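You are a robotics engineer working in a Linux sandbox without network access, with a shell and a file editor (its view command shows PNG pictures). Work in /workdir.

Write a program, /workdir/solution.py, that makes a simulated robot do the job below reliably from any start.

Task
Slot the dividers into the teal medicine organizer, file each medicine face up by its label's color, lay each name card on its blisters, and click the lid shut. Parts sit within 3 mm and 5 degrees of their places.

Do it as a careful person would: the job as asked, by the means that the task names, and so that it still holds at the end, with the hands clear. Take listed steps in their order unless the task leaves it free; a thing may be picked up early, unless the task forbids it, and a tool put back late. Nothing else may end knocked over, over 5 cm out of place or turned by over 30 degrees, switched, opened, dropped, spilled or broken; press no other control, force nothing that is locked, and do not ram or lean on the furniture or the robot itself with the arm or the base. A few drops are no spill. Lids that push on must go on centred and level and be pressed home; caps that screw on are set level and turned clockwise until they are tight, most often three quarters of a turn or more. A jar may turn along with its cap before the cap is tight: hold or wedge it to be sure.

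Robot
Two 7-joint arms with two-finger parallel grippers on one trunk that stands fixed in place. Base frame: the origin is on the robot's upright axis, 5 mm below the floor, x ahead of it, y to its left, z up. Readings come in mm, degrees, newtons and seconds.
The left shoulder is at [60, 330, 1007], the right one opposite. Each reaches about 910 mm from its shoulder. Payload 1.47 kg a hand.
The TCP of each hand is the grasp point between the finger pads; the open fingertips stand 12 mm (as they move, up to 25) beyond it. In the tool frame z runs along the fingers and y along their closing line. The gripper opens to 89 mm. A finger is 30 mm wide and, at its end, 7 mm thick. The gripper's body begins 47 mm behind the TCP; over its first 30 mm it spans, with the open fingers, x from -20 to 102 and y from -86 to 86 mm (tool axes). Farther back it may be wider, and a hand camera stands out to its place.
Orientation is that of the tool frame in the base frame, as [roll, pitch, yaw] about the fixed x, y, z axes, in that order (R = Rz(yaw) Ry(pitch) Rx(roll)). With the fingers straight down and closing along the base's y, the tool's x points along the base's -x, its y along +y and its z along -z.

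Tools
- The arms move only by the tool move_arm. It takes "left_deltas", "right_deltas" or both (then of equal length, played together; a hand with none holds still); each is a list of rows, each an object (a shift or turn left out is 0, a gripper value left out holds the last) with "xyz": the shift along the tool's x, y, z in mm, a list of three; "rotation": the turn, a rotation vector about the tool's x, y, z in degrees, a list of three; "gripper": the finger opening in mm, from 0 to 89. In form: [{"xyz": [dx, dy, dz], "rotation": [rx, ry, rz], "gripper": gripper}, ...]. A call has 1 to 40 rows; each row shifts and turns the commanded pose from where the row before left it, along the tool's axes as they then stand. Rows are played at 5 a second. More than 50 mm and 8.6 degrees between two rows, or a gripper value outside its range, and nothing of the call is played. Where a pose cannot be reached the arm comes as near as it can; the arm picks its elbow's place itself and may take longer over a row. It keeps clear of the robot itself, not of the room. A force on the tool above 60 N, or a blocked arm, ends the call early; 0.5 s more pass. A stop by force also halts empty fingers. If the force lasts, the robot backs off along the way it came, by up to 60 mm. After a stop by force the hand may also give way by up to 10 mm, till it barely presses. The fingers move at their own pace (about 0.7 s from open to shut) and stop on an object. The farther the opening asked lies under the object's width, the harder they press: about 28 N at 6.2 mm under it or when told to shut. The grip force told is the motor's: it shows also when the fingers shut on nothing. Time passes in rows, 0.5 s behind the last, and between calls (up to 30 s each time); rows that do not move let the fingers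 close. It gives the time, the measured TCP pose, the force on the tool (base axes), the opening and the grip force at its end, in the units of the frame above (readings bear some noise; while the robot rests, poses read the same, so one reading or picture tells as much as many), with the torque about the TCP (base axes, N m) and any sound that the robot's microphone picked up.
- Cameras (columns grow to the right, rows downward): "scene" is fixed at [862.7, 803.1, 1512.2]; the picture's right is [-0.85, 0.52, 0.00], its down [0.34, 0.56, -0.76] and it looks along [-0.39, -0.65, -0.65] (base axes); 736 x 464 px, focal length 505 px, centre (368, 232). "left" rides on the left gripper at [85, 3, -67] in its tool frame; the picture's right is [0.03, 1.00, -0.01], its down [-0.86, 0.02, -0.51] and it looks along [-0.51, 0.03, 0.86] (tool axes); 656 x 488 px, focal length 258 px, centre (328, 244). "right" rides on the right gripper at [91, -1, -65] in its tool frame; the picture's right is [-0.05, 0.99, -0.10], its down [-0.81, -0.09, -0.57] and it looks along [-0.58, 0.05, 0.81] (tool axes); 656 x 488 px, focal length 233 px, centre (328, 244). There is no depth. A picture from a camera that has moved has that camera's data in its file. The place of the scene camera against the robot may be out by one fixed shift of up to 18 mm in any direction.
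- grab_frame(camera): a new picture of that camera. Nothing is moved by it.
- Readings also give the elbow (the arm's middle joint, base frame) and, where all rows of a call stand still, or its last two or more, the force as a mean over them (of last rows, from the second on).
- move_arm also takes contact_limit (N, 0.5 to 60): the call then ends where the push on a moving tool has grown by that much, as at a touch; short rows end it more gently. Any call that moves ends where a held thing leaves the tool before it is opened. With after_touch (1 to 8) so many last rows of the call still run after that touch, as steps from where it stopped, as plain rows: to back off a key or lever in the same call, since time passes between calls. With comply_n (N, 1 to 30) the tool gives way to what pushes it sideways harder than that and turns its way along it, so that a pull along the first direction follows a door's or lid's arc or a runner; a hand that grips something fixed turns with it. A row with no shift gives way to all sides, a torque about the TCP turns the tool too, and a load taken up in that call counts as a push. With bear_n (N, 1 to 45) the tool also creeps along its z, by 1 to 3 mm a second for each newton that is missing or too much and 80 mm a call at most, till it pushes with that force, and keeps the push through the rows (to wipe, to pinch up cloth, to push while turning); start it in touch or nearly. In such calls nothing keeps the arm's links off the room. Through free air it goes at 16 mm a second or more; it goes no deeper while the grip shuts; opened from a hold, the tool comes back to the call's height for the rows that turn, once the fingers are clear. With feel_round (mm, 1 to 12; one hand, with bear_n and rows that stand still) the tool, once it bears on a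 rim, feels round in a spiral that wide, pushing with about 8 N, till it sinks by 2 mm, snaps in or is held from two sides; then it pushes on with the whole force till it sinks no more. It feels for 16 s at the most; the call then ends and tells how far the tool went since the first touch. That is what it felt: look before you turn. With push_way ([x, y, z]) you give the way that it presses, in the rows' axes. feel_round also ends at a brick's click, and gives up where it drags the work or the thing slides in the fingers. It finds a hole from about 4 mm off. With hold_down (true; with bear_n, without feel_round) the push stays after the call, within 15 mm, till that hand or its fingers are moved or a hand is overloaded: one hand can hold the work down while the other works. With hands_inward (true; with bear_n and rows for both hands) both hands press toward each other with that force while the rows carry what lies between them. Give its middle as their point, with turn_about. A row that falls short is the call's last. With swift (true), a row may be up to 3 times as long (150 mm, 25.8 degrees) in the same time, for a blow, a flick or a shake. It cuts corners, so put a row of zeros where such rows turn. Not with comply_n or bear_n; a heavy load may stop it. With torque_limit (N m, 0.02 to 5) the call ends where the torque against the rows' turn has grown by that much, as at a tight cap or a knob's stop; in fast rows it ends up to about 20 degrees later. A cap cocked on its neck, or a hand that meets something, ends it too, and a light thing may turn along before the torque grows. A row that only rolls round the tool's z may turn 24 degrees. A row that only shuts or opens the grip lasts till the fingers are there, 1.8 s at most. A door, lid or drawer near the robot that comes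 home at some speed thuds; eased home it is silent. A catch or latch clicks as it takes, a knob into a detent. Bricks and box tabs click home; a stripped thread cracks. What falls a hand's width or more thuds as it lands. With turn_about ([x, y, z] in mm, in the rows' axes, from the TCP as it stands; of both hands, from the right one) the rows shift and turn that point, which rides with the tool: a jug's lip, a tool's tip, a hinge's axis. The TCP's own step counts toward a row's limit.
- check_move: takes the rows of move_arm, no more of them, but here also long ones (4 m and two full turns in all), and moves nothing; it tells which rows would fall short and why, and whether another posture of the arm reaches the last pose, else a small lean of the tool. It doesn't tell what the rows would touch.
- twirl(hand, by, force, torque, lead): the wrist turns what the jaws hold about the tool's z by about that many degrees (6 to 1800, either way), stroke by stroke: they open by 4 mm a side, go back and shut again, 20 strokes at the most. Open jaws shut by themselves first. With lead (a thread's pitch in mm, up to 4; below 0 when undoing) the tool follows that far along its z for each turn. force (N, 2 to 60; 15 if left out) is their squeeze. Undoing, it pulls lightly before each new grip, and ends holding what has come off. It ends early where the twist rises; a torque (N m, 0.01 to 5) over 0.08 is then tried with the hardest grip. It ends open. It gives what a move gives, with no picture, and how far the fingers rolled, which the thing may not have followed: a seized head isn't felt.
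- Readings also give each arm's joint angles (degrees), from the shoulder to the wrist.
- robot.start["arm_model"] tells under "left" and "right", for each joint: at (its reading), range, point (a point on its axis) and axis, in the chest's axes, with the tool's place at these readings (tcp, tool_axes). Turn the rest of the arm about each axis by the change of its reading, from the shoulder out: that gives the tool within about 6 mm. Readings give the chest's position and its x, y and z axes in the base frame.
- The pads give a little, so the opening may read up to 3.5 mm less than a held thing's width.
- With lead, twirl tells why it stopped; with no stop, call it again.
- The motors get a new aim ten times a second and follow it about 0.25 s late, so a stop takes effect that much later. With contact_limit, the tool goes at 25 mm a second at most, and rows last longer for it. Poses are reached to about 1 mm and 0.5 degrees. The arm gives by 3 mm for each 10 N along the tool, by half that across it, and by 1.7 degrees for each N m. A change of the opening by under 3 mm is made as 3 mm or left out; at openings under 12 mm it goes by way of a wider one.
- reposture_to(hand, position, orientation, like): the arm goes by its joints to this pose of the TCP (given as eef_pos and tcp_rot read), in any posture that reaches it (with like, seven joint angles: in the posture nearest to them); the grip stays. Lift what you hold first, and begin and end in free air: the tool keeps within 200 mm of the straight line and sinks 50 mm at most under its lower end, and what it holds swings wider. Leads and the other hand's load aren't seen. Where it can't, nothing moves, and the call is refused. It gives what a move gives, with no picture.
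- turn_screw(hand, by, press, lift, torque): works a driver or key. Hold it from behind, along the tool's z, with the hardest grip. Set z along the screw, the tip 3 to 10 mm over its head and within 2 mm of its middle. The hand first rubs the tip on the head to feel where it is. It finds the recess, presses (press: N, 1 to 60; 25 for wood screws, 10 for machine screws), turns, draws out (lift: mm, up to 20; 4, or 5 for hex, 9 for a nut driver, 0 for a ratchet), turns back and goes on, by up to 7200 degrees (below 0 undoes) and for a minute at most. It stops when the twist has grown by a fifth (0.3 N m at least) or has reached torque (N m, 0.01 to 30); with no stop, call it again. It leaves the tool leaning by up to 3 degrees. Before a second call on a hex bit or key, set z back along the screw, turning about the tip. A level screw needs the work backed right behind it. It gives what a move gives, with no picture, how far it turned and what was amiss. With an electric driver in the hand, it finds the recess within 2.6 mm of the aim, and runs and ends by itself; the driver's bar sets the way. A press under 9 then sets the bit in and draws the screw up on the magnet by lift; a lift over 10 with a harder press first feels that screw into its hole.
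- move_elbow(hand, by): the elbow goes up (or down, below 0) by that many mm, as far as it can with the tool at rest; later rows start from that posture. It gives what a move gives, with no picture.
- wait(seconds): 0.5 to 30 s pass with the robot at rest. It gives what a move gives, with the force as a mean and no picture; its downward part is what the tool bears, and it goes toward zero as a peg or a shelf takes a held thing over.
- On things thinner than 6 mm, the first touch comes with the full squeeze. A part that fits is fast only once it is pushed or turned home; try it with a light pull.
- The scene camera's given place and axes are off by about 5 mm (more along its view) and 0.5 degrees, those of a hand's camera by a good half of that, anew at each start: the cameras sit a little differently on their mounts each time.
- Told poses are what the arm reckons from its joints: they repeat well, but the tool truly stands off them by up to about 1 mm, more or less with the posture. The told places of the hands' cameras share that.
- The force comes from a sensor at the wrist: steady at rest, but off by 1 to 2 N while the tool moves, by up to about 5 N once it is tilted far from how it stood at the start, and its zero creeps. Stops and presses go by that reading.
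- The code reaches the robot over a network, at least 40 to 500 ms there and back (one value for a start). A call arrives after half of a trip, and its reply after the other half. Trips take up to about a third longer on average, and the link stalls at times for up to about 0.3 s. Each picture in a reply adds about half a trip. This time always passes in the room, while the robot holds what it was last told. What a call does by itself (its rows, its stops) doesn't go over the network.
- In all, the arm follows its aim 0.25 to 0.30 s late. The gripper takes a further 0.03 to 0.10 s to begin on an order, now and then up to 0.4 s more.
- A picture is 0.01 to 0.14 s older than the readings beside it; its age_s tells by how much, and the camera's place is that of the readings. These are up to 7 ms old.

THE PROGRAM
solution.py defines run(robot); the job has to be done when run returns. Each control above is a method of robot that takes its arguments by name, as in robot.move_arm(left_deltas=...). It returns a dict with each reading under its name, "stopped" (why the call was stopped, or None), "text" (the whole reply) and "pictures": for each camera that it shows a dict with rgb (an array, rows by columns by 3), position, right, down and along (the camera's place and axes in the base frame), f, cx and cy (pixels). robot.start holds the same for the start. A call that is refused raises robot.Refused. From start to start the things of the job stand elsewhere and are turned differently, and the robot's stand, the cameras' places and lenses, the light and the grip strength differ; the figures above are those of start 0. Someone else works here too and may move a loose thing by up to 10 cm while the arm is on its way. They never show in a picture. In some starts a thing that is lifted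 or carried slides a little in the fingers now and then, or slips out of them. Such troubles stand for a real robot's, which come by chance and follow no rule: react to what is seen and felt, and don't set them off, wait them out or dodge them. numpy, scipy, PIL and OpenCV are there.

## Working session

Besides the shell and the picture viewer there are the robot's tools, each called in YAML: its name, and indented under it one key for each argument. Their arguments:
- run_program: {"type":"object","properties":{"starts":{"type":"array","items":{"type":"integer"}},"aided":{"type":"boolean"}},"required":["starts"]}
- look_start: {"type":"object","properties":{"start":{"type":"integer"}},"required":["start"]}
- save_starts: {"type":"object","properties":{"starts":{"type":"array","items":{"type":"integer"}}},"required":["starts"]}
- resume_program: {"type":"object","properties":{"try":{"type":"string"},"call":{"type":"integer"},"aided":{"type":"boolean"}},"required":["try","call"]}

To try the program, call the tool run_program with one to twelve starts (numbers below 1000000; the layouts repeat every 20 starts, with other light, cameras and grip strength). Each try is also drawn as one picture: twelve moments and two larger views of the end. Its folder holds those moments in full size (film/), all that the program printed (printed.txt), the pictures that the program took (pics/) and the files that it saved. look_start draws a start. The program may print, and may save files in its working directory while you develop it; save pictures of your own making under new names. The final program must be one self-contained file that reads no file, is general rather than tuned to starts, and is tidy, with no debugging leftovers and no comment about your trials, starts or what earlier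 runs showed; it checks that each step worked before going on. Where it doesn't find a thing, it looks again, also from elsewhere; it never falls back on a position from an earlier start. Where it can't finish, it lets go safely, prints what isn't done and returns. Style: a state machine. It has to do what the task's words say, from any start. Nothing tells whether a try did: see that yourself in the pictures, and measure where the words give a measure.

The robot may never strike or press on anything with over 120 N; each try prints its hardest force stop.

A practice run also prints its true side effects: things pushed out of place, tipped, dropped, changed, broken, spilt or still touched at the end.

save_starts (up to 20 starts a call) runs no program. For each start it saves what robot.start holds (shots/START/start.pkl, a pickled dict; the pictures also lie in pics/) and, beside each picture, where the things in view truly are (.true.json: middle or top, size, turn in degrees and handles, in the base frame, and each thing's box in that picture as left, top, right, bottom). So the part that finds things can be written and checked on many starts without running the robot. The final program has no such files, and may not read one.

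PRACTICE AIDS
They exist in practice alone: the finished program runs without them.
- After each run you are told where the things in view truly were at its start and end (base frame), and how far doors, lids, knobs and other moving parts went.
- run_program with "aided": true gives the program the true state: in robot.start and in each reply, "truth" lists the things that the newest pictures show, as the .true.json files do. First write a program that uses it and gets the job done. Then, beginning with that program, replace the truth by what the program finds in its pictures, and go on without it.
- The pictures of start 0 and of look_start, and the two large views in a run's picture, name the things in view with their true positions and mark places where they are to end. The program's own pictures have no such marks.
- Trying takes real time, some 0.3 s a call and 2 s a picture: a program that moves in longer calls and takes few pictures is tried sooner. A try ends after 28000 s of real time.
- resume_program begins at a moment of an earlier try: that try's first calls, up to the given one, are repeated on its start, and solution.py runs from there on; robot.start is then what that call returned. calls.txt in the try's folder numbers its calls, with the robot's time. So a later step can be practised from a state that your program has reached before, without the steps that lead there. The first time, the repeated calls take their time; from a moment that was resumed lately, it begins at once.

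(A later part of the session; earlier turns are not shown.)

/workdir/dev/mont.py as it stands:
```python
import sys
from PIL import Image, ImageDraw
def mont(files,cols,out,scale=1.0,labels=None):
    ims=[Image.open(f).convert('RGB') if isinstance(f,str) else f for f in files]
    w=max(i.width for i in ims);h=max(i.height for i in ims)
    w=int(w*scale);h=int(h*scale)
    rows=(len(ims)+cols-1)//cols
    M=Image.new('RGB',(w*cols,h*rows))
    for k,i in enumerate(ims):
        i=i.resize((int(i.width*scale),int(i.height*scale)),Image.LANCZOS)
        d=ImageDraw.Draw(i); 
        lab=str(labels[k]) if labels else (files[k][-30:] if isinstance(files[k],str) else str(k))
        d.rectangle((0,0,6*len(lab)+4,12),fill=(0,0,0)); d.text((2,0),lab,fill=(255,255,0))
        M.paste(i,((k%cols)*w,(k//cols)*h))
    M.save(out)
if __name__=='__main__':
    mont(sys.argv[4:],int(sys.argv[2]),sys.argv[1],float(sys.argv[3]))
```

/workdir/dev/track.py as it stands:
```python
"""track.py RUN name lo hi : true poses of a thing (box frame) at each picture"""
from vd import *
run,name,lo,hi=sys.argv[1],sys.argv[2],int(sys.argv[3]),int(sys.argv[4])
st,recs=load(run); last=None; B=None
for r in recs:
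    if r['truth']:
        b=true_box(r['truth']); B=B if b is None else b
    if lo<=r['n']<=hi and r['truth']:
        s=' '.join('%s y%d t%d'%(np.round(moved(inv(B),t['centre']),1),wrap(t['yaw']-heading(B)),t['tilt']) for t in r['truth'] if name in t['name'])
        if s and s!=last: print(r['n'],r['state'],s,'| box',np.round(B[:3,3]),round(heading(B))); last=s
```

```bash
cd /workdir && cat dev/src/d_planner.py
```

```text
# --------------------------------------------------------------------------
# Planning
# --------------------------------------------------------------------------

STANDOFF = 62.0     # how far before a thing or a seat the hand stops to look
GIVE = 2.0          # by which the loose organizer yields to the sloping backs of the fingers

# With their costs: squarely like the label, tipped a little away from the lid, or crosswise.
SEATINGS = (0, np.eye(4)), (8, shift(z=1) @ turn("x", 4)), (45, turn("z", 90))


@dataclass(eq=False)
class Grip:
    """How one hand holds a thing."""
    cost: float
    arm: Arm
    hold: np.ndarray    # the tool's pose in the thing's frame
    width: float        # of the thing between the fingers
    opening: float      # of the fingers on their way to it
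    flat: bool = False  # by the edges of something that lies flat


@dataclass
class Plan:
    """How a thing gets to its seat: in one hand, or changing hands at meeting poses."""
    cost: float
    grips: tuple
    seat: np.ndarray
    meetings: tuple = ()


def cheapest(options):
    """The cheapest of some grips or plans; None if none is possible."""
    return min((option for option in options if option and option.cost < np.inf),
               key=lambda option: option.cost, default=None)


def backed_off(tool, distance=STANDOFF):
    return tool @ shift(z=-distance)


def raised(tool, distance=STANDOFF):
    return shift(z=distance) @ tool


def release_opening(width):
    return max(14.0, width + 3.0)


def holds(kind, offsets=(0, -9, 9)):
    """Ways to hold a kind, leaning about the closing line, with their costs; cheapest first."""
    options = []
    for (rank, bite), lean, offset in itertools.product(
            enumerate(kind.bites), range(-40, 41, 5), (0,) if kind.round else offsets):
        pivot = min(bite - 1, 10)
        corner = 0 if bite > 1 else 15 * np.sign(lean)
        hold = (shift(offset, 0, kind.size[2] / 2 - bite + pivot) @ turn("y", lean) @ DOWN
                @ shift(corner, 0, pivot - fingertip(kind.size[1])))
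        options.append((5 * rank + abs(lean) / 5 + (lean / 15) ** 2 + (abs(offset) + abs(corner)) / 2,
                        hold))
    return sorted(options, key=lambda option: option[0])


def aspects(kind):
    """A kind as other kinds, in other frames: one for each side and way to grip it from there."""
    for order, side in itertools.product(itertools.permutations(range(3)), (1, -1)):
        frame = np.eye(4)[:, [*order, 3]]
        frame[:3, 2] *= side
        frame[:3, 0] = np.cross(frame[:3, 1], frame[:3, 2])
        length, width, height = np.take(kind.size, order)
        if width < 75:
            yield replace(kind, size=(length, width, height), round=False,
                          bites=(15, 9) if height > 5 else (1,)), frame


def crowding(gap, ample):
    """The cost of passing something with so small a gap."""
    return np.inf if gap < 0.2 else 30 * max(0, 1 - gap / ample) ** 2


def room(way, opening, obstacles, inside):
    """The gap that the hand has at some poses, inside the organizer or out of it."""
    hand = way[:, None] @ gripper_blocks(opening)
    gap = clearance(hand, obstacles)
    if inside and gap > -GIVE:
        gap = min(gap + GIVE, clearance(hand[:, PADS], obstacles) - 1)
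    return gap


def exposure(tool, scene):
    """The cost of a low camera beyond the work, where things are not measured."""
    camera = moved(inv(scene.box) @ tool, (110, 0, -60))
    beyond = camera[0] - max(HALF_DEPTH, moved(inv(scene.box), tool[:3, 3])[0] + 20)
    return max(0, beyond) / 20 * np.clip((150 - camera[2]) / 60, 0, 2)


def rate_pick(arm, thing, hold, width, scene, obstacles, bound=np.inf):
    """The grip that takes a thing with a hold, unless it costs more than the bound."""
    tool, best = thing.pose @ hold, None
    way = np.array([backed_off(tool, distance) for distance in np.linspace(0, STANDOFF, 4)])
    cost = (max(arm.strain(way[0]), arm.strain(way[-1])) + exposure(tool, scene)
            + sum(60 for other in scene.shunned if apart(tool, other) < 12 and askew(tool, other) < 18))
    inside = scene.contains(thing.pose)
    margins = {10: 0, 6: 1} if thing.fallen else {18: 0, 12: 1, 7: 2}
    for margin, extra in (margins | ({3.5: 15} if inside else {})).items():
        if cost + extra < bound and tilt(tool @ DOWN) < 52:
            gap = room(way, width + margin, obstacles, inside)
            if cost + extra + crowding(gap, 7) < bound:
                bound = cost + extra + crowding(gap, 7)
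                best = Grip(bound, arm, hold, width, width + margin)
    return best


def rate_places(arm, errand, hold, scene, obstacles):
    """The seat turned each way round in which a hold can set the thing down, with the cost."""
    opening = release_opening(errand.kind.size[1])
    seatings = SEATINGS[:1] if errand.kind is DIVIDER or errand.kind.round else SEATINGS
    for (cost, seating), angle in itertools.product(seatings, errand.kind.spins):
        seat = errand.seat @ seating @ turn("z", angle)
        way = np.array([raised(scene.box @ seat @ hold, d) for d in np.linspace(0, STANDOFF, 4)])
        cost += max(arm.strain(way[0]), arm.strain(way[-1]))
        if cost < np.inf:
            cost += crowding(room(way, opening, obstacles, True), 7)
        if cost < np.inf:
            yield cost, seat


def plan_transfer(arms, thing, errand, scene):
    """The best way for one hand to take a thing to its seat, or None."""
    kind, obstacles = thing.kind, scene.obstacles(but=thing)
    best = Plan(np.inf, (), errand.seat)
    for (cost, hold), arm in itertools.product(holds(kind), arms):
        cost += norm(thing.pose[:3, 3] - arm.shoulder) / 100
        places = list(rate_places(arm, errand, hold, scene, obstacles)) if cost < best.cost else []
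        bound = max((best.cost - cost - place_cost for place_cost, _ in places), default=0)
        for angle in kind.spins if bound > 0 else ():
            grip = rate_pick(arm, thing, turn("z", angle) @ hold, kind.size[1], scene, obstacles, bound)
            for place_cost, seat in places if grip else ():
                seat = seat @ turn("z", -angle)
                swing = abs(heading(inv(thing.pose) @ scene.box @ seat)) / (15 if kind is CARD else 120)
                best = cheapest([best, Plan(cost + grip.cost + place_cost + swing, (grip,), seat)]) or best
    return cheapest([best])


def find_meeting(giver, taker, scene, obstacles):
    """A pose of the thing in free air at which each hand leans to its own side, or None."""
    left, right = (-grip.hold[:3, 2] for grip in sorted((giver, taker), key=lambda g: -g.arm.side))
    across = unit(left - right)
    up = unit(left + right + 0.001 * np.cross(across, giver.hold[:3, 0]))
    axes = np.eye(4)
    axes[:3, :3] = np.cross(across, up), across, up
    best = 30, None
    for y, yaw, pitch in itertools.product((-170, 0, 170), (0, -25, 25), (0, -25, 25)):
        pose = level(*moved(scene.box, (-35, y, 150)), yaw) @ turn("y", pitch) @ axes
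        cost = (abs(yaw) + abs(pitch)) / 10 + abs(pose[1, 3]) / 40
        for grip, distance in itertools.product((giver, taker), (0, STANDOFF)):
            tool = backed_off(pose @ grip.hold, distance)
            cost += grip.arm.strain(tool)
            if cost < best[0]:
                cost += crowding(clearance(tool @ gripper_blocks(grip.opening), obstacles), 20)
        if cost < best[0]:
            best = cost, pose
    return best[1]


def first_grips(arms, thing, scene, obstacles):
    """Every way to take a thing as it lies, cheapest first."""
    grips = []
    for arm, (aspect, frame) in itertools.product(arms, aspects(thing.kind)):
        end = max(aspect.size[0] / 2 - 11, 9)
        options = holds(aspect, (0, -end, end)) if (thing.pose @ frame)[2, 2] > 0.35 else ()
        for (cost, hold), angle in itertools.product(options, (0, 180)):
            grip = rate_pick(arm, thing, frame @ turn("z", angle) @ hold, aspect.size[1], scene, obstacles)
            if grip:
                flat = aspect.size[2] < 5
                grips.append(replace(grip, cost=grip.cost + cost * (1 + 2 * flat) + 15 * flat, flat=flat))
    return sorted(grips, key=lambda grip: grip.cost)


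def middle_grips(arm, kind):
    """Ways to hold a thing squarely from any side while the other hand changes its grip."""
    return [Grip(cost, arm, frame @ turn("z", angle) @ hold, aspect.size[1], aspect.size[1] + 16)
            for aspect, frame in aspects(kind) if aspect.size[2] > 5
            for cost, hold in holds(aspect)[:1] for angle in (0, 180)]


def last_grips(arms, errand, scene, obstacles):
    """Ways to hold a thing for setting it down, each with its seat, cheapest first."""
    kind, options = errand.kind, []
    for arm, (cost, hold) in itertools.product(arms, holds(kind)):
        places = rate_places(arm, errand, hold, scene, obstacles)
        place_cost, seat = min(places, key=lambda place: place[0], default=(np.inf, None))
        for angle in range(0, 360, 90 if kind.round else 180) if place_cost < np.inf else ():
            grip = Grip(cost + place_cost, arm, turn("z", angle) @ hold, kind.size[1], kind.size[1] + 16)
            options.append((grip, seat @ turn("z", -angle)))
    return sorted(options, key=lambda option: option[0].cost)


def plan_handover(arms, thing, errand, scene):
    """A way to take a thing as it lies and pass it from hand to hand, once or twice; or None."""
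    @functools.cache
    def meeting(*grips):
        hands = [np.concatenate([backed_off(grip.hold, distance) @ gripper_blocks(grip.opening)
                                 for distance in (0, 25)]) for grip in grips]
        return find_meeting(*grips, scene, obstacles) if clearance(*hands, enough=3) > 2 else None

    obstacles = scene.obstacles(but=thing)
    firsts, lasts = first_grips(arms, thing, scene, obstacles), last_grips(arms, errand, scene, obstacles)
    middles = [grip for arm in arms for grip in middle_grips(arm, thing.kind)]
    chains = [((first, last), seat) for first in firsts[:120] for last, seat in lasts[:80]]
    chains += [((first, middle, last), seat)
               for first in firsts[:30] for middle in middles for last, seat in lasts[:20]]
    plans = [Plan(sum(30 + grip.cost for grip in grips) - 30, grips, seat) for grips, seat in chains
             if all(giver.arm is not taker.arm for giver, taker in itertools.pairwise(grips))]
    for plan in sorted(plans, key=lambda plan: plan.cost):
        if all(meeting(*pair) is not None for pair in itertools.pairwise(plan.grips)):
            return replace(plan, meetings=tuple(meeting(*pair) for pair in itertools.pairwise(plan.grips)))
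    return None


def plan_errand(arms, thing, errand, scene):
    plan = plan_transfer(arms, thing, errand, scene)
    if plan and plan.cost < 80:
        return plan
    return cheapest([plan, plan_handover(arms, thing, errand, scene)])


def plan_drag(arms, thing, scene):
    """An arm and two poses for sliding a thing with the fingertips to where there is room."""
    obstacles, (x, y, z) = scene.obstacles(but=thing), thing.pose[:3, 3]
    face, (length, width, height) = thing.kind.upper_face(thing.pose)
    start = level(x, y, scene.counter + max(8, height - 5), heading(face))
    plate = np.diag([length / 2 - 5 * thing.kind.round, width / 2 - 5 * thing.kind.round, 1, 1])
    pinches = [turn("z", angle) @ backed_off(DOWN, fingertip(opening)) @ gripper_blocks(opening)[:8]
               for angle, opening in ((90, length + 7), (0, width + 7))]
    steps, turns = range(-32, 33, 8), (0, -25, 25) if thing.kind.thin else (0,)
    slides = [*itertools.product(steps, steps, (0,), turns),
              *((*(inv(start) @ scene.box @ shift(*cell))[:2, 3], 0, 0) for cell in scene.labels.values())]
    ends = []
    for slide in slides:
        way = np.array([start @ level(*np.multiply(slide, part)) for part in (0.5, 1)])
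        if (norm(slide[:2]) < 50 and way[1, 0, 3] >= min(x, scene.box[0, 3] - 60)
                and clearance(way @ plate, obstacles) > -1):
            gap = max(clearance(way[1] @ pinch, obstacles, enough=8) for pinch in pinches)
            ends.append((abs(norm(slide) - 15) / 5 - 3 * gap, way[1]))
    top = max(z + height / 2, scene.counter + 4) + fingertip(0)
    best = np.inf, None, None
    for (cost, end), arm, yaw in itertools.product(sorted(ends, key=lambda end: end[0])[:12],
                                                   arms, range(0, 360, 30)):
        tools = np.array([level(*pose[:2, 3], top, heading(pose) + yaw) @ DOWN for pose in (start, end)])
        cost += (max(map(arm.strain, [*tools, raised(tools[0])])) + apart(arm.pose, start) / 200
                 + crowding(clearance(tools[:, None] @ gripper_blocks(0), obstacles), 6))
        if cost < best[0]:
            best = cost, arm, tools
    if best[1] is None:
        raise Setback(f"the {thing.kind.name} cannot be got at")
    return best[1:]


def plan_route(arm, target, movers, scene, obstacles):
    """Poses that take the hand to the target, round the lid and the last joint's dead zone."""
    ends = arm.stance, arm.stance_of(target)
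    wanted = min(8, *(clearance(pose @ movers, obstacles) - 1 for pose in (arm.pose, target)))

    def detours(stance):
        outward = np.sign(moved(inv(scene.box), stance[:3])[1])
        for x, y, z in ((0, 0, 0), (0, 0, 30), (-60, 0, 0), (0, 60, 0), (-70, 60, 30),
                        (-130, 20, 0), (-30, 0, 120), (-200, 40, 20), (-60, 110, 60)):
            yield np.array([*scene.box[:3, :3] @ (x, outward * y, z), 0, 0, 0])

    best = -np.inf, None
    for leave, arrive in sorted(itertools.product(*map(detours, ends)),
                                key=lambda pair: norm(pair[0]) + norm(pair[1])):
        corners = ends[0], ends[0] + leave, ends[1] + arrive, ends[1]
        path = []
        for a, b in zip(corners, corners[1:]):
            yaw = arm.azimuth(b) - arm.azimuth(a) + arm.side * (b[3] - a[3])
            count = int(np.ceil(max(norm(b[:3] - a[:3]) / 44, norm((yaw, *(b - a)[4:])) / 7.2)))
            path += [arm.pose_at(stance) for stance in np.linspace(a, b, count + 1)[1:]]
        path = path or [target]
        if all(160 < arm.posture(pose)[0] < arm.REACH + 2 for pose in path):
            gap = clearance(np.array(path)[:, None] @ movers, obstacles)
            if gap >= wanted:
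                return path
            best = max(best, (gap, path), key=lambda option: option[0])
    if best[0] < 1:
        raise Setback(f"the {arm.name} hand finds no clear way")
    return best[1]


def plan_swing(arms, scene):
    """An arm and its poses for taking the lid's edge between the fingers and leading it down.

    The poses are: over the edge, astride it, with the lid nearly upright, the same with
    the fingers narrowed to a loose cage, and from there along the lid's arc.
    """
    def pose(angle, opening, across, side, lean, slack=3.0):
        edge = moved(lid_frame(angle), (LID_LENGTH, across, 0))
        return (scene.box @ shift(*edge) @ turn("y", -lean) @ turn("z", -90 * side) @ DOWN
                @ shift(0, side * (slack - opening / 2), 17 - fingertip(opening)))

    best = np.inf, None, None
    upright = min(scene.lid, 104)
    for arm, across, side, lean in itertools.product(arms, (-85, -45, 45, 85), (-1, 1), range(0, 30, 5)):
        astride = pose(scene.lid, 80, across, side, lean, slack=13)
        poses = [backed_off(astride, 36), astride, pose(upright, 80, across, side, lean),
                 pose(upright, 24, across, side, lean)]
        poses += [pose(angle, 24, across, side, np.interp(angle, (15, 85), (35, lean)),
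                       np.interp(angle, (60, 100), (18, 3)))
                  for angle in np.linspace(upright, 14, 16)[1:]]
        cost = max(map(arm.strain, poses)) + lean + abs(across) / 40 \
            + abs(arm.posture(astride)[1] - arm.stance[3]) / 90 + apart(arm.pose, astride) / 200
        if cost < best[0]:
            best = cost, arm, poses
    if best[1] is None:
        raise Setback("the lid's edge is out of reach")
    return best[1:]
```

```bash
cd /workdir/dev && ./F 032_start425 112 140; python3 track.py 032_start425 'white divider' 30 135 | tail -20
```

```text
112 r n9 486.3 110.3 971.5 | 179.9 0.1 106.1 | F -0.4 -0.2 0.0 | g 89.0 o 88.9 0.1
-- approach white divider cost 48 lean 0
114 r n7 531.0 -113.9 943.1 | -179.9 0.0 94.5 | F -0.6 -0.1 -0.2 | g 79.0 o 78.7 0.0
116 r n3 477.9 -72.0 919.4 | -180 0.1 94.3 | F -0.6 0.1 0.3 | g 79.0 o 78.7 0.1
FIT divider 0.93 157 off 295.5 90.0 E [0.3 0.9 0.6] -1.8
118 r n12 478.4 -72.0 864.3 | -179.9 0.1 94.4 | F -0.4 -0.4 -0.6 | g o 78.7 0.0 cont=4
119 r n9 478.5 -71.9 848.1 | -179.9 0.1 93.9 | F -0.5 0.2 -0.2 | g o 78.7 0.0 cont=3
120 r n2 478.6 -71.9 850.4 | -180 0.0 93.9 | F -0.3 0.2 0.0 | g 72.0 o 71.8 0.0
121 r n5 478.5 -71.7 846.3 | -179.9 0.1 93.9 | F -0.6 0.2 -0.1 | g o 71.8 0.0 cont=3
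122 r n2 478.7 -71.6 846.7 | -179.9 0.1 93.9 | F -0.5 0.1 0.2 | g 65.0 o 69.2 17.7
123 r n4 478.2 -72.1 909.0 | -179.9 0.1 93.9 | F -0.2 -0.3 -0.5 | g o 69.2 18.3
-- hand_over
124 r n8 491.1 -11.9 984.6 | 150.1 -42.6 107.3 | F -0.8 -0.4 -0.4 | g o 69.2 17.4
125 l n29 473.3 61.9 1028.7 | -134.7 25.2 180 | F -0.2 0.9 -0.2 | g 18.0 o 17.5 0.0
126 l n12 485.1 30.2 999.3 | -135.5 25.0 -180 | F 0.0 1.5 0.2 | g o 17.5 0.6 cont=4 STOP
127 l n5 486.6 28.8 997.6 | -135.5 25.0 179.6 | F -0.1 1.5 0.6 | g o 17.5 0.0 cont=4 STOP
128 l n4 486.5 27.4 996.3 | -135.4 25.1 179.6 | F 0.2 1.8 0.8 | g o 17.5 0.0 cont=4 STOP
PRINT hand_over: the hand met something on its way to the white divider
-- let_go
129 l n13 467.4 70.6 1034.8 | -134.7 25.2 179.9 | F 0.1 1.0 -0.2 | g o 17.5 0.1 cont=12
130 l n13 298.6 540.0 1085.2 | 179.9 0.0 161.4 | F -0.1 -0.2 0.1 | g o 17.5 0.1
131 reposture_to {'hand': 'left', 'position': [300.0, 539.9, 1081.558721654104], 'orientation': [Non
132 r n8 480.4 -75.9 915.4 | -179.8 0.2 94.0 | F -0.9 0.5 -0.2 | g o 69.2 17.9
133 r n12 477.5 -72.1 855.7 | 179.6 0.1 94.0 | F -0.8 0.1 -0.3 | g o 69.2 17.9 cont=4
134 r n2 477.4 -72.0 855.8 | 179.6 0.1 94.0 | F -0.6 -0.2 -0.2 | g 72.0 o 72.6 0.0
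135 r n13 477.5 -71.5 917.8 | 179.5 0.1 94.1 | F -0.9 0.0 -0.1 | g o 72.6 0.1 cont=12
-- search
136 r n9 510.8 145.8 970.8 | -179.8 -0.3 146.7 | F -0.7 0.5 0.4 | g 89.0 o 88.9 0.2
BOX 0.95 650 moved 0.9 E [-0.5 0.1 0.1] 0
138 r n6 495.0 -29.7 1001.2 | -179.9 0.2 154.8 | F -1.0 0.1 0.3 | g 89.0 o 88.9 0.0
140 r n5 658.1 -71.0 1000.1 | 176.7 3.7 163.3 | F -0.8 0.0 0.1 | g 89.0 o 88.9 0.1
30 approach [ -61.1 -222.7   23. ] y86 t0 [ -63.4 -253.7   23. ] y86 t0 [ -65.9 -285.7   23. ] y86 t0 [ -68.4 -317.6   23. ] y86 t0 | box [507. 175. 821.] 8
39 search [ -60.8 -220.8   23. ] y86 t7 [ -63.7 -241.6   16. ] y-92 t90 [ -65.9 -285.7   23. ] y86 t0 [ -68.4 -317.6   23. ] y86 t0 | box [507. 175. 821.] 8
```

```bash
cd /workdir/dev && ./L 032_start425 112 131; ./F 032_start425 215 229; python3 data.py 2 1.3 032_start425 115 117; cat src/c_arm.py
```

```text
112 260.6 r n9 486.3 110.3 971.5 | 179.9 0.1 106.1 | F -0.4 -0.2 0.0 | g 89.0 o 88.9 0.1
113 pic right
-- approach white divider cost 48 lean 0
114 292.6 r n7 531.0 -113.9 943.1 | -179.9 0.0 94.5 | F -0.6 -0.1 -0.2 | g 79.0 o 78.7 0.0
115 pic right
116 293.9 r n3 477.9 -72.0 919.4 | -180 0.1 94.3 | F -0.6 0.1 0.3 | g 79.0 o 78.7 0.1
117 pic right
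FIT divider 0.93 157 off 295.5 90.0 E [0.3 0.9 0.6] -1.8
-- grasp
118 297.2 r n12 478.4 -72.0 864.3 | -179.9 0.1 94.4 | F -0.4 -0.4 -0.6 | g o 78.7 0.0 cont=4
119 299.6 r n9 478.5 -71.9 848.1 | -179.9 0.1 93.9 | F -0.5 0.2 -0.2 | g o 78.7 0.0 cont=3
120 300.5 r n2 478.6 -71.9 850.4 | -180 0.0 93.9 | F -0.3 0.2 0.0 | g 72.0 o 71.8 0.0
121 302.1 r n5 478.5 -71.7 846.3 | -179.9 0.1 93.9 | F -0.6 0.2 -0.1 | g o 71.8 0.0 cont=3
122 303.5 r n2 478.7 -71.6 846.7 | -179.9 0.1 93.9 | F -0.5 0.1 0.2 | g 65.0 o 69.2 17.7
123 304.9 r n4 478.2 -72.1 909.0 | -179.9 0.1 93.9 | F -0.2 -0.3 -0.5 | g o 69.2 18.3
-- hand_over
124 307.0 r n8 491.1 -11.9 984.6 | 150.1 -42.6 107.3 | F -0.8 -0.4 -0.4 | g o 69.2 17.4
125 313.4 l n29 473.3 61.9 1028.7 | -134.7 25.2 180 | F -0.2 0.9 -0.2 | g 18.0 o 17.5 0.0
126 316.4 l n12 485.1 30.2 999.3 | -135.5 25.0 -180 | F 0.0 1.5 0.2 | g o 17.5 0.6 cont=4 STOP row 12 (left hand): force; the commanded pose now lies on the row
127 317.7 l n5 486.6 28.8 997.6 | -135.5 25.0 179.6 | F -0.1 1.5 0.6 | g o 17.5 0.0 cont=4 STOP row 4 (left hand): force; the commanded pose now lies on the row
128 319.0 l n4 486.5 27.4 996.3 | -135.4 25.1 179.6 | F 0.2 1.8 0.8 | g o 17.5 0.0 cont=4 STOP row 4 (left hand): force; the commanded pose now lies on the row'
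PRINT hand_over: the hand met something on its way to the white divider
-- let_go
129 322.3 l n13 467.4 70.6 1034.8 | -134.7 25.2 179.9 | F 0.1 1.0 -0.2 | g o 17.5 0.1 cont=12
130 325.5 l n13 298.6 540.0 1085.2 | 179.9 0.0 161.4 | F -0.1 -0.2 0.1 | g o 17.5 0.1
131 reposture_to {'hand': 'left', 'position': [300.0, 539.9, 1081.558721654104], 'orientation': [None
216 r n3 477.4 -72.8 919.9 | -180 0.2 -86.5 | F -0.6 0.2 -0.5 | g 79.0 o 78.7 0.0
FIT divider 0.98 164 off 297.8 90.0 E [-0.2 -0.8 0.7] -20.2
218 r n12 477.1 -73.6 863.6 | -179.6 -0.2 -86.1 | F -0.5 0.4 -0.2 | g o 78.7 0.1 cont=4
219 r n8 477.0 -74.1 848.1 | 179.9 0.1 -86.5 | F -0.7 -0.1 -0.2 | g o 78.7 0.0 cont=3
220 r n2 477.2 -73.8 850.8 | 179.9 0.2 -86.6 | F -0.5 0.2 -0.4 | g 72.0 o 71.8 0.2
221 r n5 476.8 -73.4 846.4 | 179.9 0.1 -86.6 | F -0.2 0.7 -0.7 | g o 71.8 0.0 cont=3
222 r n2 476.7 -73.5 846.5 | 179.9 0.1 -86.6 | F -0.3 0.4 -0.3 | g 65.0 o 69.2 18.2
223 r n4 477.6 -73.4 908.3 | 179.9 0.1 -86.6 | F -0.7 0.5 -1.0 | g o 69.2 18.0
-- hand_over
224 r n8 497.4 -11.8 986.1 | -174.9 44.9 -82.7 | F -1.0 0.1 -0.5 | g o 69.2 18.1
225 l n13 496.5 60.9 1033.6 | 135.2 0.0 0.1 | F -0.1 0.7 -0.2 | g 18.0 o 17.5 0.1
226 l n12 497.5 31.5 1003.1 | 135.2 -0.1 0.1 | F 0.2 1.4 0.4 | g o 17.5 0.0 cont=4 STOP
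227 l n5 497.4 29.7 1001.4 | 134.6 -0.2 0.4 | F 0.2 1.0 0.2 | g o 17.5 0.1 cont=4 STOP
PRINT hand_over: the hand met something on its way to the white divider
-- let_go
228 l n13 496.4 74.3 1044.7 | 134.6 -0.1 0.4 | F 0.1 0.8 -0.2 | g o 17.5 0.2 cont=12
229 l n16 301.5 540.1 1083.7 | -179.8 -0.2 72.0 | F 0.0 -0.4 0.0 | g o 17.5 0.2
# --------------------------------------------------------------------------
# The arms
# --------------------------------------------------------------------------

SLIPPED = "left the tool"   # in the reason for a stop


class Setback(Exception):
    """A step did not work; the job goes on from what is then seen."""


class Arm:
    """One arm with its gripper. Every move starts from the measured pose."""

    UPPER, FORE, HAND, OFFSET = 297.7, 351.2, 247.0, 76.0
    REACH = 644.0       # of the wrist from the shoulder
    DEAD_ZONE = 12.0    # of the last joint, to either side of the camera facing the shoulder

    def __init__(self, robot, name):
        self.robot, self.name = robot, name
        self.side = 1 if name == "left" else -1
        self.shoulder = np.add(robot.start["chest position"],
                               robot.start["arm_model"][name]["point"][0])
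        self.clicks = 0
        self.read(robot.start)

    def read(self, reply):
        self.pose = shift(*reply[self.name + "_eef_pos"])
        self.pose[:3, :3] = Rotation.from_euler(
            "xyz", reply[self.name + "_tcp_rot"], degrees=True).as_matrix()
        self.opening = reply[self.name + "_opening"]
        self.squeeze = reply[self.name + "_gripper_force"]
        self.joints = reply[self.name + "_joint angles"]
        self.support = reply[self.name + "_force"][2]
        self.clicks += "click" in reply.get("text", "")

    def posture(self, pose):
        """With the elbow up: the wrist's distance, and the last joint's turn from 0 to 360."""
        along = pose[:3, 2]
        flange = pose[:3, 3] - self.HAND * along - self.shoulder
        forearm = unit(flange * (1, 1, 0))
        for _ in range(3):
            outward = unit(forearm - (forearm @ along) * along)
            wrist = flange - self.OFFSET * outward
            reach = norm(wrist)
            bend = (reach ** 2 + self.FORE ** 2 - self.UPPER ** 2) / (2 * reach * self.FORE)
            slope = np.arcsin(wrist[2] / reach) - np.arccos(min(bend, 1)) - np.radians(12.75)
            forearm = np.cos(slope) * unit(wrist * (1, 1, 0)) + (0, 0, np.sin(slope))
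        x, y, _ = -outward @ pose[:3, :3]
        return reach, self.side * np.degrees(np.arctan2(y, x)) % 360

    def strain(self, pose):
        """A cost that grows toward the arm's limits and is infinite beyond them."""
        reach, twist = self.posture(pose)
        margin = min(twist, 360 - twist)
        if not 165 < reach < self.REACH or margin < self.DEAD_ZONE:
            return np.inf
        return (max(0, reach - 615) / 8) ** 2 + (max(0, 215 - reach) / 15) ** 2 \
            + (max(0, 30 - margin) / 5) ** 2

    def azimuth(self, point):
        return np.degrees(np.arctan2(point[1] - self.shoulder[1], point[0] - self.shoulder[0]))

    def pose_at(self, stance):
        """A stance is the tool's point, its twist against the shoulder and its lean."""
        yaw = self.azimuth(stance) + self.side * stance[3]
        return shift(*stance[:3]) @ spin((*stance[4:], 0)) @ turn("z", yaw) @ DOWN

    def stance_of(self, pose, twist=None):
        axis = np.cross((0, 0, -1), pose[:3, 2])
        lean = unit(axis) * np.degrees(np.arctan2(norm(axis), -pose[2, 2]))
        twist = self.posture(pose)[1] if twist is None else twist
        yaw = heading(spin(-lean) @ pose @ DOWN)
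        twist += wrap(self.side * (yaw - self.azimuth(pose[:3, 3])) - twist)
        return np.array([*pose[:3, 3], twist, *lean[:2]])

    @property
    def stance(self):
        return self.stance_of(self.pose, self.joints[6] + 180)

    @property
    def winding(self):
        """How far the joints have strayed from the plain posture with the elbow up."""
        swing = self.joints[0] + self.side * self.azimuth(self.pose[:3, 3])
        return max(abs(swing), abs(self.joints[2]), abs(self.joints[4]))

    def play(self, rows, **options):
        """Plays rows; tells why they were stopped, if they were."""
        for first in range(0, len(rows), 40):
            reply = self.robot.move_arm(**{self.name + "_deltas": rows[first:first + 40]}, **options)
            self.read(reply)
            if reply["stopped"]:
                break
        return reply["stopped"]

    def follow(self, path, opening=None, step=48.0, rest=0, **options):
        rows, here = [], self.pose
        for pose in path:
            way, rotation = pose[:3, 3] - here[:3, 3], spin_of(inv(here) @ pose)
            count = int(max(norm(way) / step, norm(rotation) / 8.4)) + 1
            for i in range(count):
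                axes = (here @ spin(rotation * i / count))[:3, :3]
                rows.append({"xyz": (way @ axes / count).tolist(),
                             "rotation": (rotation / count).tolist()})
            here = pose
        if opening is not None:
            rows[0]["gripper"] = float(opening)
        return self.play(rows + [{"xyz": [0, 0, 0]}] * rest, **options)

    def feel(self, path, limit, step=5.0, opening=None):
        """Follows a path slowly, till the tool is stopped near its end or twice at one place."""
        for attempt in range(5):
            before = self.pose
            stopped = self.follow(path, opening, step, contact_limit=limit)
            rest = apart(self.pose, path[-1])
            if (not stopped or SLIPPED in stopped or rest < 4
                    or (attempt and apart(before, self.pose) < 2.5)):
                break
            path = [pose for pose in path if apart(pose, path[-1]) < rest]
            step = min(step, 2.5)
        return stopped

    def unwind(self, pose):
        """Goes to a pose by the joints, if it can, into the plain posture with the elbow up."""
        angles = Rotation.from_matrix(pose[:3, :3]).as_euler("xyz", degrees=True)
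        like = -self.side * self.azimuth(pose[:3, 3]), -35, 0, 125, 0, 90, self.posture(pose)[1] - 180
        with contextlib.suppress(self.robot.Refused):
            self.read(self.robot.reposture_to(hand=self.name, position=pose[:3, 3].tolist(),
                                              orientation=angles.tolist(), like=list(map(float, like))))

    def push(self, distance):
        """Creeps along the tool's axis, whatever it meets."""
        count = int(abs(distance)) + 1
        return self.play([{"xyz": [0, 0, float(distance / count)]}] * count + [{"xyz": [0, 0, 0]}])

    def grip(self, *openings):
        self.play([{"gripper": float(opening)} for opening in openings] + [{"xyz": [0, 0, 0]}])

    def pinches(self, width):
        """Whether the fingers press on something of that width."""
        return self.squeeze >= 1 and abs(self.opening - width) < min(3, 0.6 * width)
```

View /workdir/tmp/m.png

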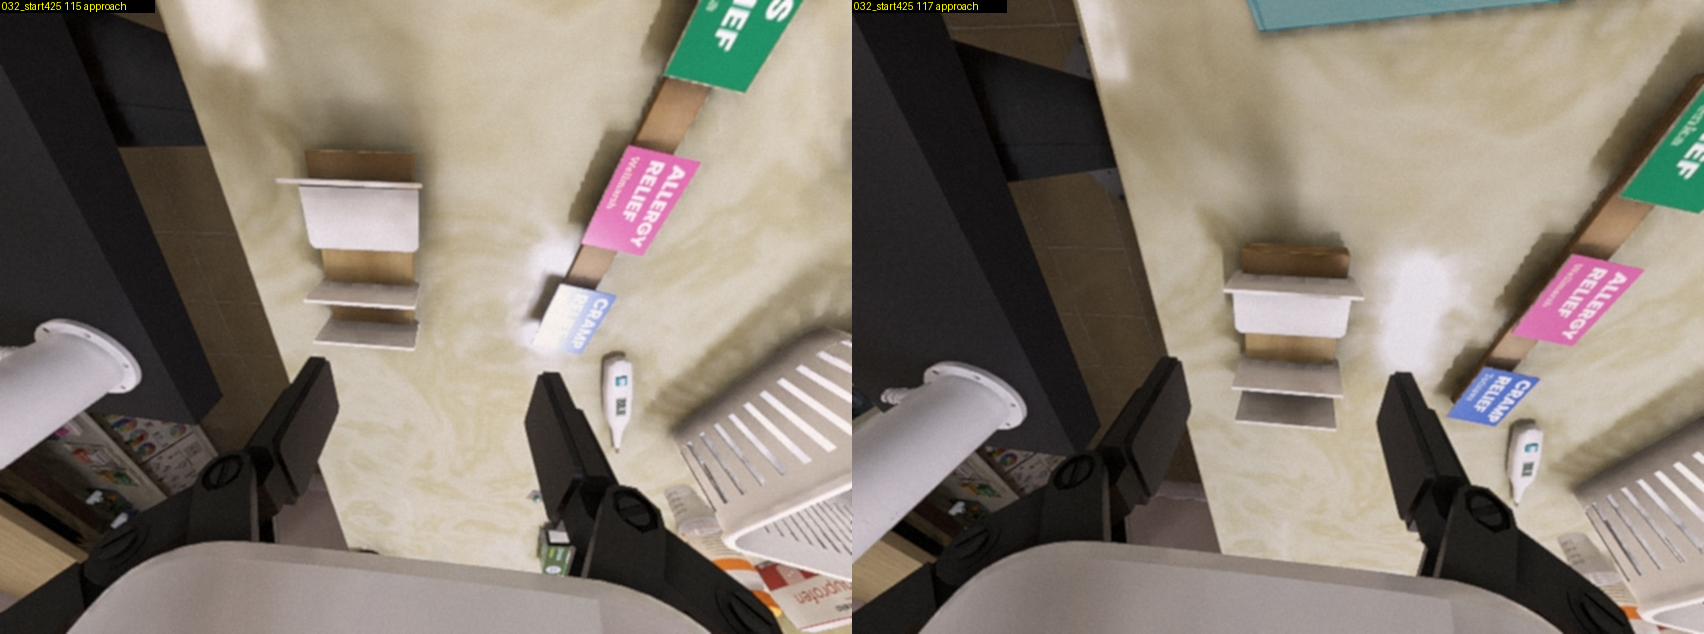

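```bash
cd /workdir/dev; ./F 032_start426 30 180 | grep -v "n[0-9]* .*g 89\|^BOX" | head -70; python3 track.py 032_start426 'white divider' 30 135 | tail -5; python3 data.py 3 0.9 032_start426 64 66 68 103 105 143
```

```text
31 r n3 487.0 -170.2 930.2 | 179.8 0.2 -1.9 | F -0.1 0.7 -0.3 | g 20.0 o 20.1 0.0
FIT divider 0.96 2 off 255.5 7.9 E [0.5 -1.1 0.4] 0.2
33 r n11 487.0 -168.4 876.7 | -179.8 0.0 -2.0 | F 0.2 0.4 -0.2 | g o 19.7 0.1 cont=4
34 r n3 486.4 -169.2 868.3 | 179.7 0.2 -1.4 | F -0.1 0.1 -0.1 | g o 20.1 0.0 cont=3
35 r n2 486.4 -169.4 868.3 | 179.8 0.2 -1.5 | F 0.1 0.2 0.1 | g 0.0 o 2.0 24.1
36 r n4 485.8 -169.3 930.1 | 179.8 -0.1 -1.5 | F 0.3 -0.1 -0.5 | g o 2.0 23.6
37 r n25 588.4 42.8 930.3 | -179.9 -0.3 156.2 | F -0.4 0.3 -0.2 | g o 22.1 0.2 STOP
PRINT carry: the white divider slipped out of the fingers
-- let_go
38 r n13 587.7 42.7 992.1 | -179.9 -0.3 156.0 | F -0.2 0.2 -0.2 | g o 22.1 0.0 cont=12
-- search
51 r n14 301.7 -541.1 1082.0 | -179.9 -0.2 -11.2 | F 0.1 0.1 -0.3 | g o 88.7 0.0
-- approach white divider cost 51 lean 0
64 l n20 624.0 48.0 933.0 | 180 -0.2 175.7 | F -0.1 -0.3 -0.2 | g 79.0 o 78.9 0.1
66 l n3 574.7 2.0 907.7 | -180 0.0 176.0 | F -0.1 -0.1 -0.1 | g 79.0 o 78.9 0.0
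FIT divider None
68 l n3 571.8 -48.7 933.4 | -180 -0.1 176.0 | F -0.1 -0.5 -0.2 | g 79.0 o 78.9 0.1
FIT divider None
PRINT approach: the white divider is not where it was
-- search
82 l n14 300.4 541.5 1083.8 | 179.6 0.0 -78.7 | F 0.0 -0.2 0.1 | g o 88.7 0.0
-- approach white divider cost 64 lean 10
95 r n15 301.0 -541.5 1083.3 | 179.8 0.0 79.1 | F 0.1 0.2 -0.3 | g o 88.7 0.1
96 l n22 590.4 -3.2 956.7 | 179.4 -9.6 168.7 | F 0.1 -0.1 -0.1 | g 79.0 o 78.9 0.2
98 l n3 590.6 -2.8 907.0 | 179.4 -9.7 168.7 | F 0.0 0.0 -0.1 | g 79.0 o 78.9 0.0
FIT divider 0.73 98 off 63.9 94.6 E [-0.2 1.1 3.4] 9.0
-- approach white divider cost 47 lean 9
100 l n3 586.6 38.8 936.4 | 172.0 -4.3 174.4 | F 0.0 -0.4 0.1 | g 79.0 o 78.9 0.1
102 l n3 582.1 -10.7 910.1 | 172.0 -4.6 174.9 | F -0.3 -0.2 -0.1 | g 79.0 o 78.9 0.1
FIT divider 0.70 73 off 63.4 96.1 E [-0.6 2.9 0.9] 7.6
104 l n12 580.0 -1.7 854.6 | 176.1 -6.1 172.9 | F 0.0 -0.3 0.0 | g o 78.9 0.0 cont=4
105 l n9 580.2 -1.0 846.3 | 176.2 -6.1 172.9 | F -0.2 0.0 0.9 | g o 78.9 0.6 cont=3 STOP
106 l n5 579.8 -1.1 846.1 | 176.3 -6.1 172.9 | F -0.5 0.4 1.5 | g o 78.9 0.2 cont=3 STOP
107 l n2 579.9 -0.8 848.1 | 176.4 -6.1 172.8 | F -0.2 -0.8 0.8 | g 72.0 o 72.1 0.9
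108 l n4 580.4 -1.0 848.0 | 176.4 -6.0 172.9 | F -0.4 0.4 1.6 | g o 72.1 0.0 cont=3 STOP
109 l n5 579.8 -1.0 847.8 | 176.6 -5.8 172.9 | F 0.1 0.6 1.4 | g o 72.1 0.0 cont=3 STOP
110 l n2 579.6 -2.5 849.4 | 176.7 -6.1 172.8 | F -0.1 -1.4 2.6 | g 65.0 o 65.3 0.7
111 l n2 579.5 -0.9 847.1 | 176.4 -6.6 172.9 | F -0.1 -0.4 0.0 | g 79.0 o 79.2 0.0
PRINT grasp: the fingers missed the white divider
-- let_go
112 l n13 586.3 -5.7 909.0 | 176.5 -6.6 172.8 | F 0.0 -0.2 0.0 | g o 79.2 0.0 cont=12
-- search
125 l n13 299.7 538.3 1082.5 | 179.9 0.1 -18.8 | F -0.1 -0.3 0.0 | g o 88.7 0.2
126 reposture_to {'hand': 'left', 'position': [300.1, 539.9, 1081.956179758593], 'orientation': [Non
-- approach white divider cost 51 lean 0
139 r n16 391.1 -327.8 929.1 | -179.9 0.0 -5.6 | F -0.1 0.6 0.0 | g 79.0 o 78.9 0.1
141 r n3 429.8 -382.1 903.8 | -179.9 -0.1 -5.9 | F -0.2 0.4 -0.2 | g 79.0 o 78.9 0.0
FIT divider None
143 r n3 379.4 -426.5 929.7 | -180 0.0 -5.7 | F 0.0 0.8 0.1 | g 79.0 o 78.9 0.0
FIT divider None
PRINT approach: the white divider is not where it was
-- search
157 r n14 300.0 -541.5 1080.3 | -179.8 0.1 -11.1 | F -0.2 0.7 0.0 | g o 88.7 0.1
-- approach white divider cost 80 lean 15
170 l n20 617.4 51.2 934.5 | -180 14.8 175.6 | F 0.0 -0.3 0.2 | g 79.0 o 78.9 0.0
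172 l n3 568.7 5.3 908.7 | 180 14.8 175.7 | F 0.1 -0.4 0.0 | g 79.0 o 78.9 0.1
FIT divider None
174 l n3 609.0 -47.9 934.6 | 179.9 15.4 175.6 | F -0.2 -0.4 0.1 | g 79.0 o 78.9 0.1
FIT divider None
PRINT approach: the white divider is not where it was
-- search
30 approach [ -31.8 -208.6   23. ] y98 t0 [ -27.2 -240.3   23. ] y98 t0 [ -22.6 -272.    23. ] y98 t0 [ -18.  -303.7   23. ] y98 t0 | box [554.  30. 822.] -10
40 search [ 25.2 -24.9   5. ] y175 t90 [ -27.2 -240.3   23. ] y98 t0 [ -22.6 -272.    23. ] y98 t0 [ -18.  -303.7   23. ] y98 t0 | box [554.  30. 822.] -10
114 search [ 26.2 -24.7   5. ] y-180 t90 [ -26.7 -243.2   23. ] y98 t0 [ -22.1 -274.9   23. ] y98 t0 [ -17.5 -306.6   23. ] y98 t0 | box [554.  33. 822.] -10
```

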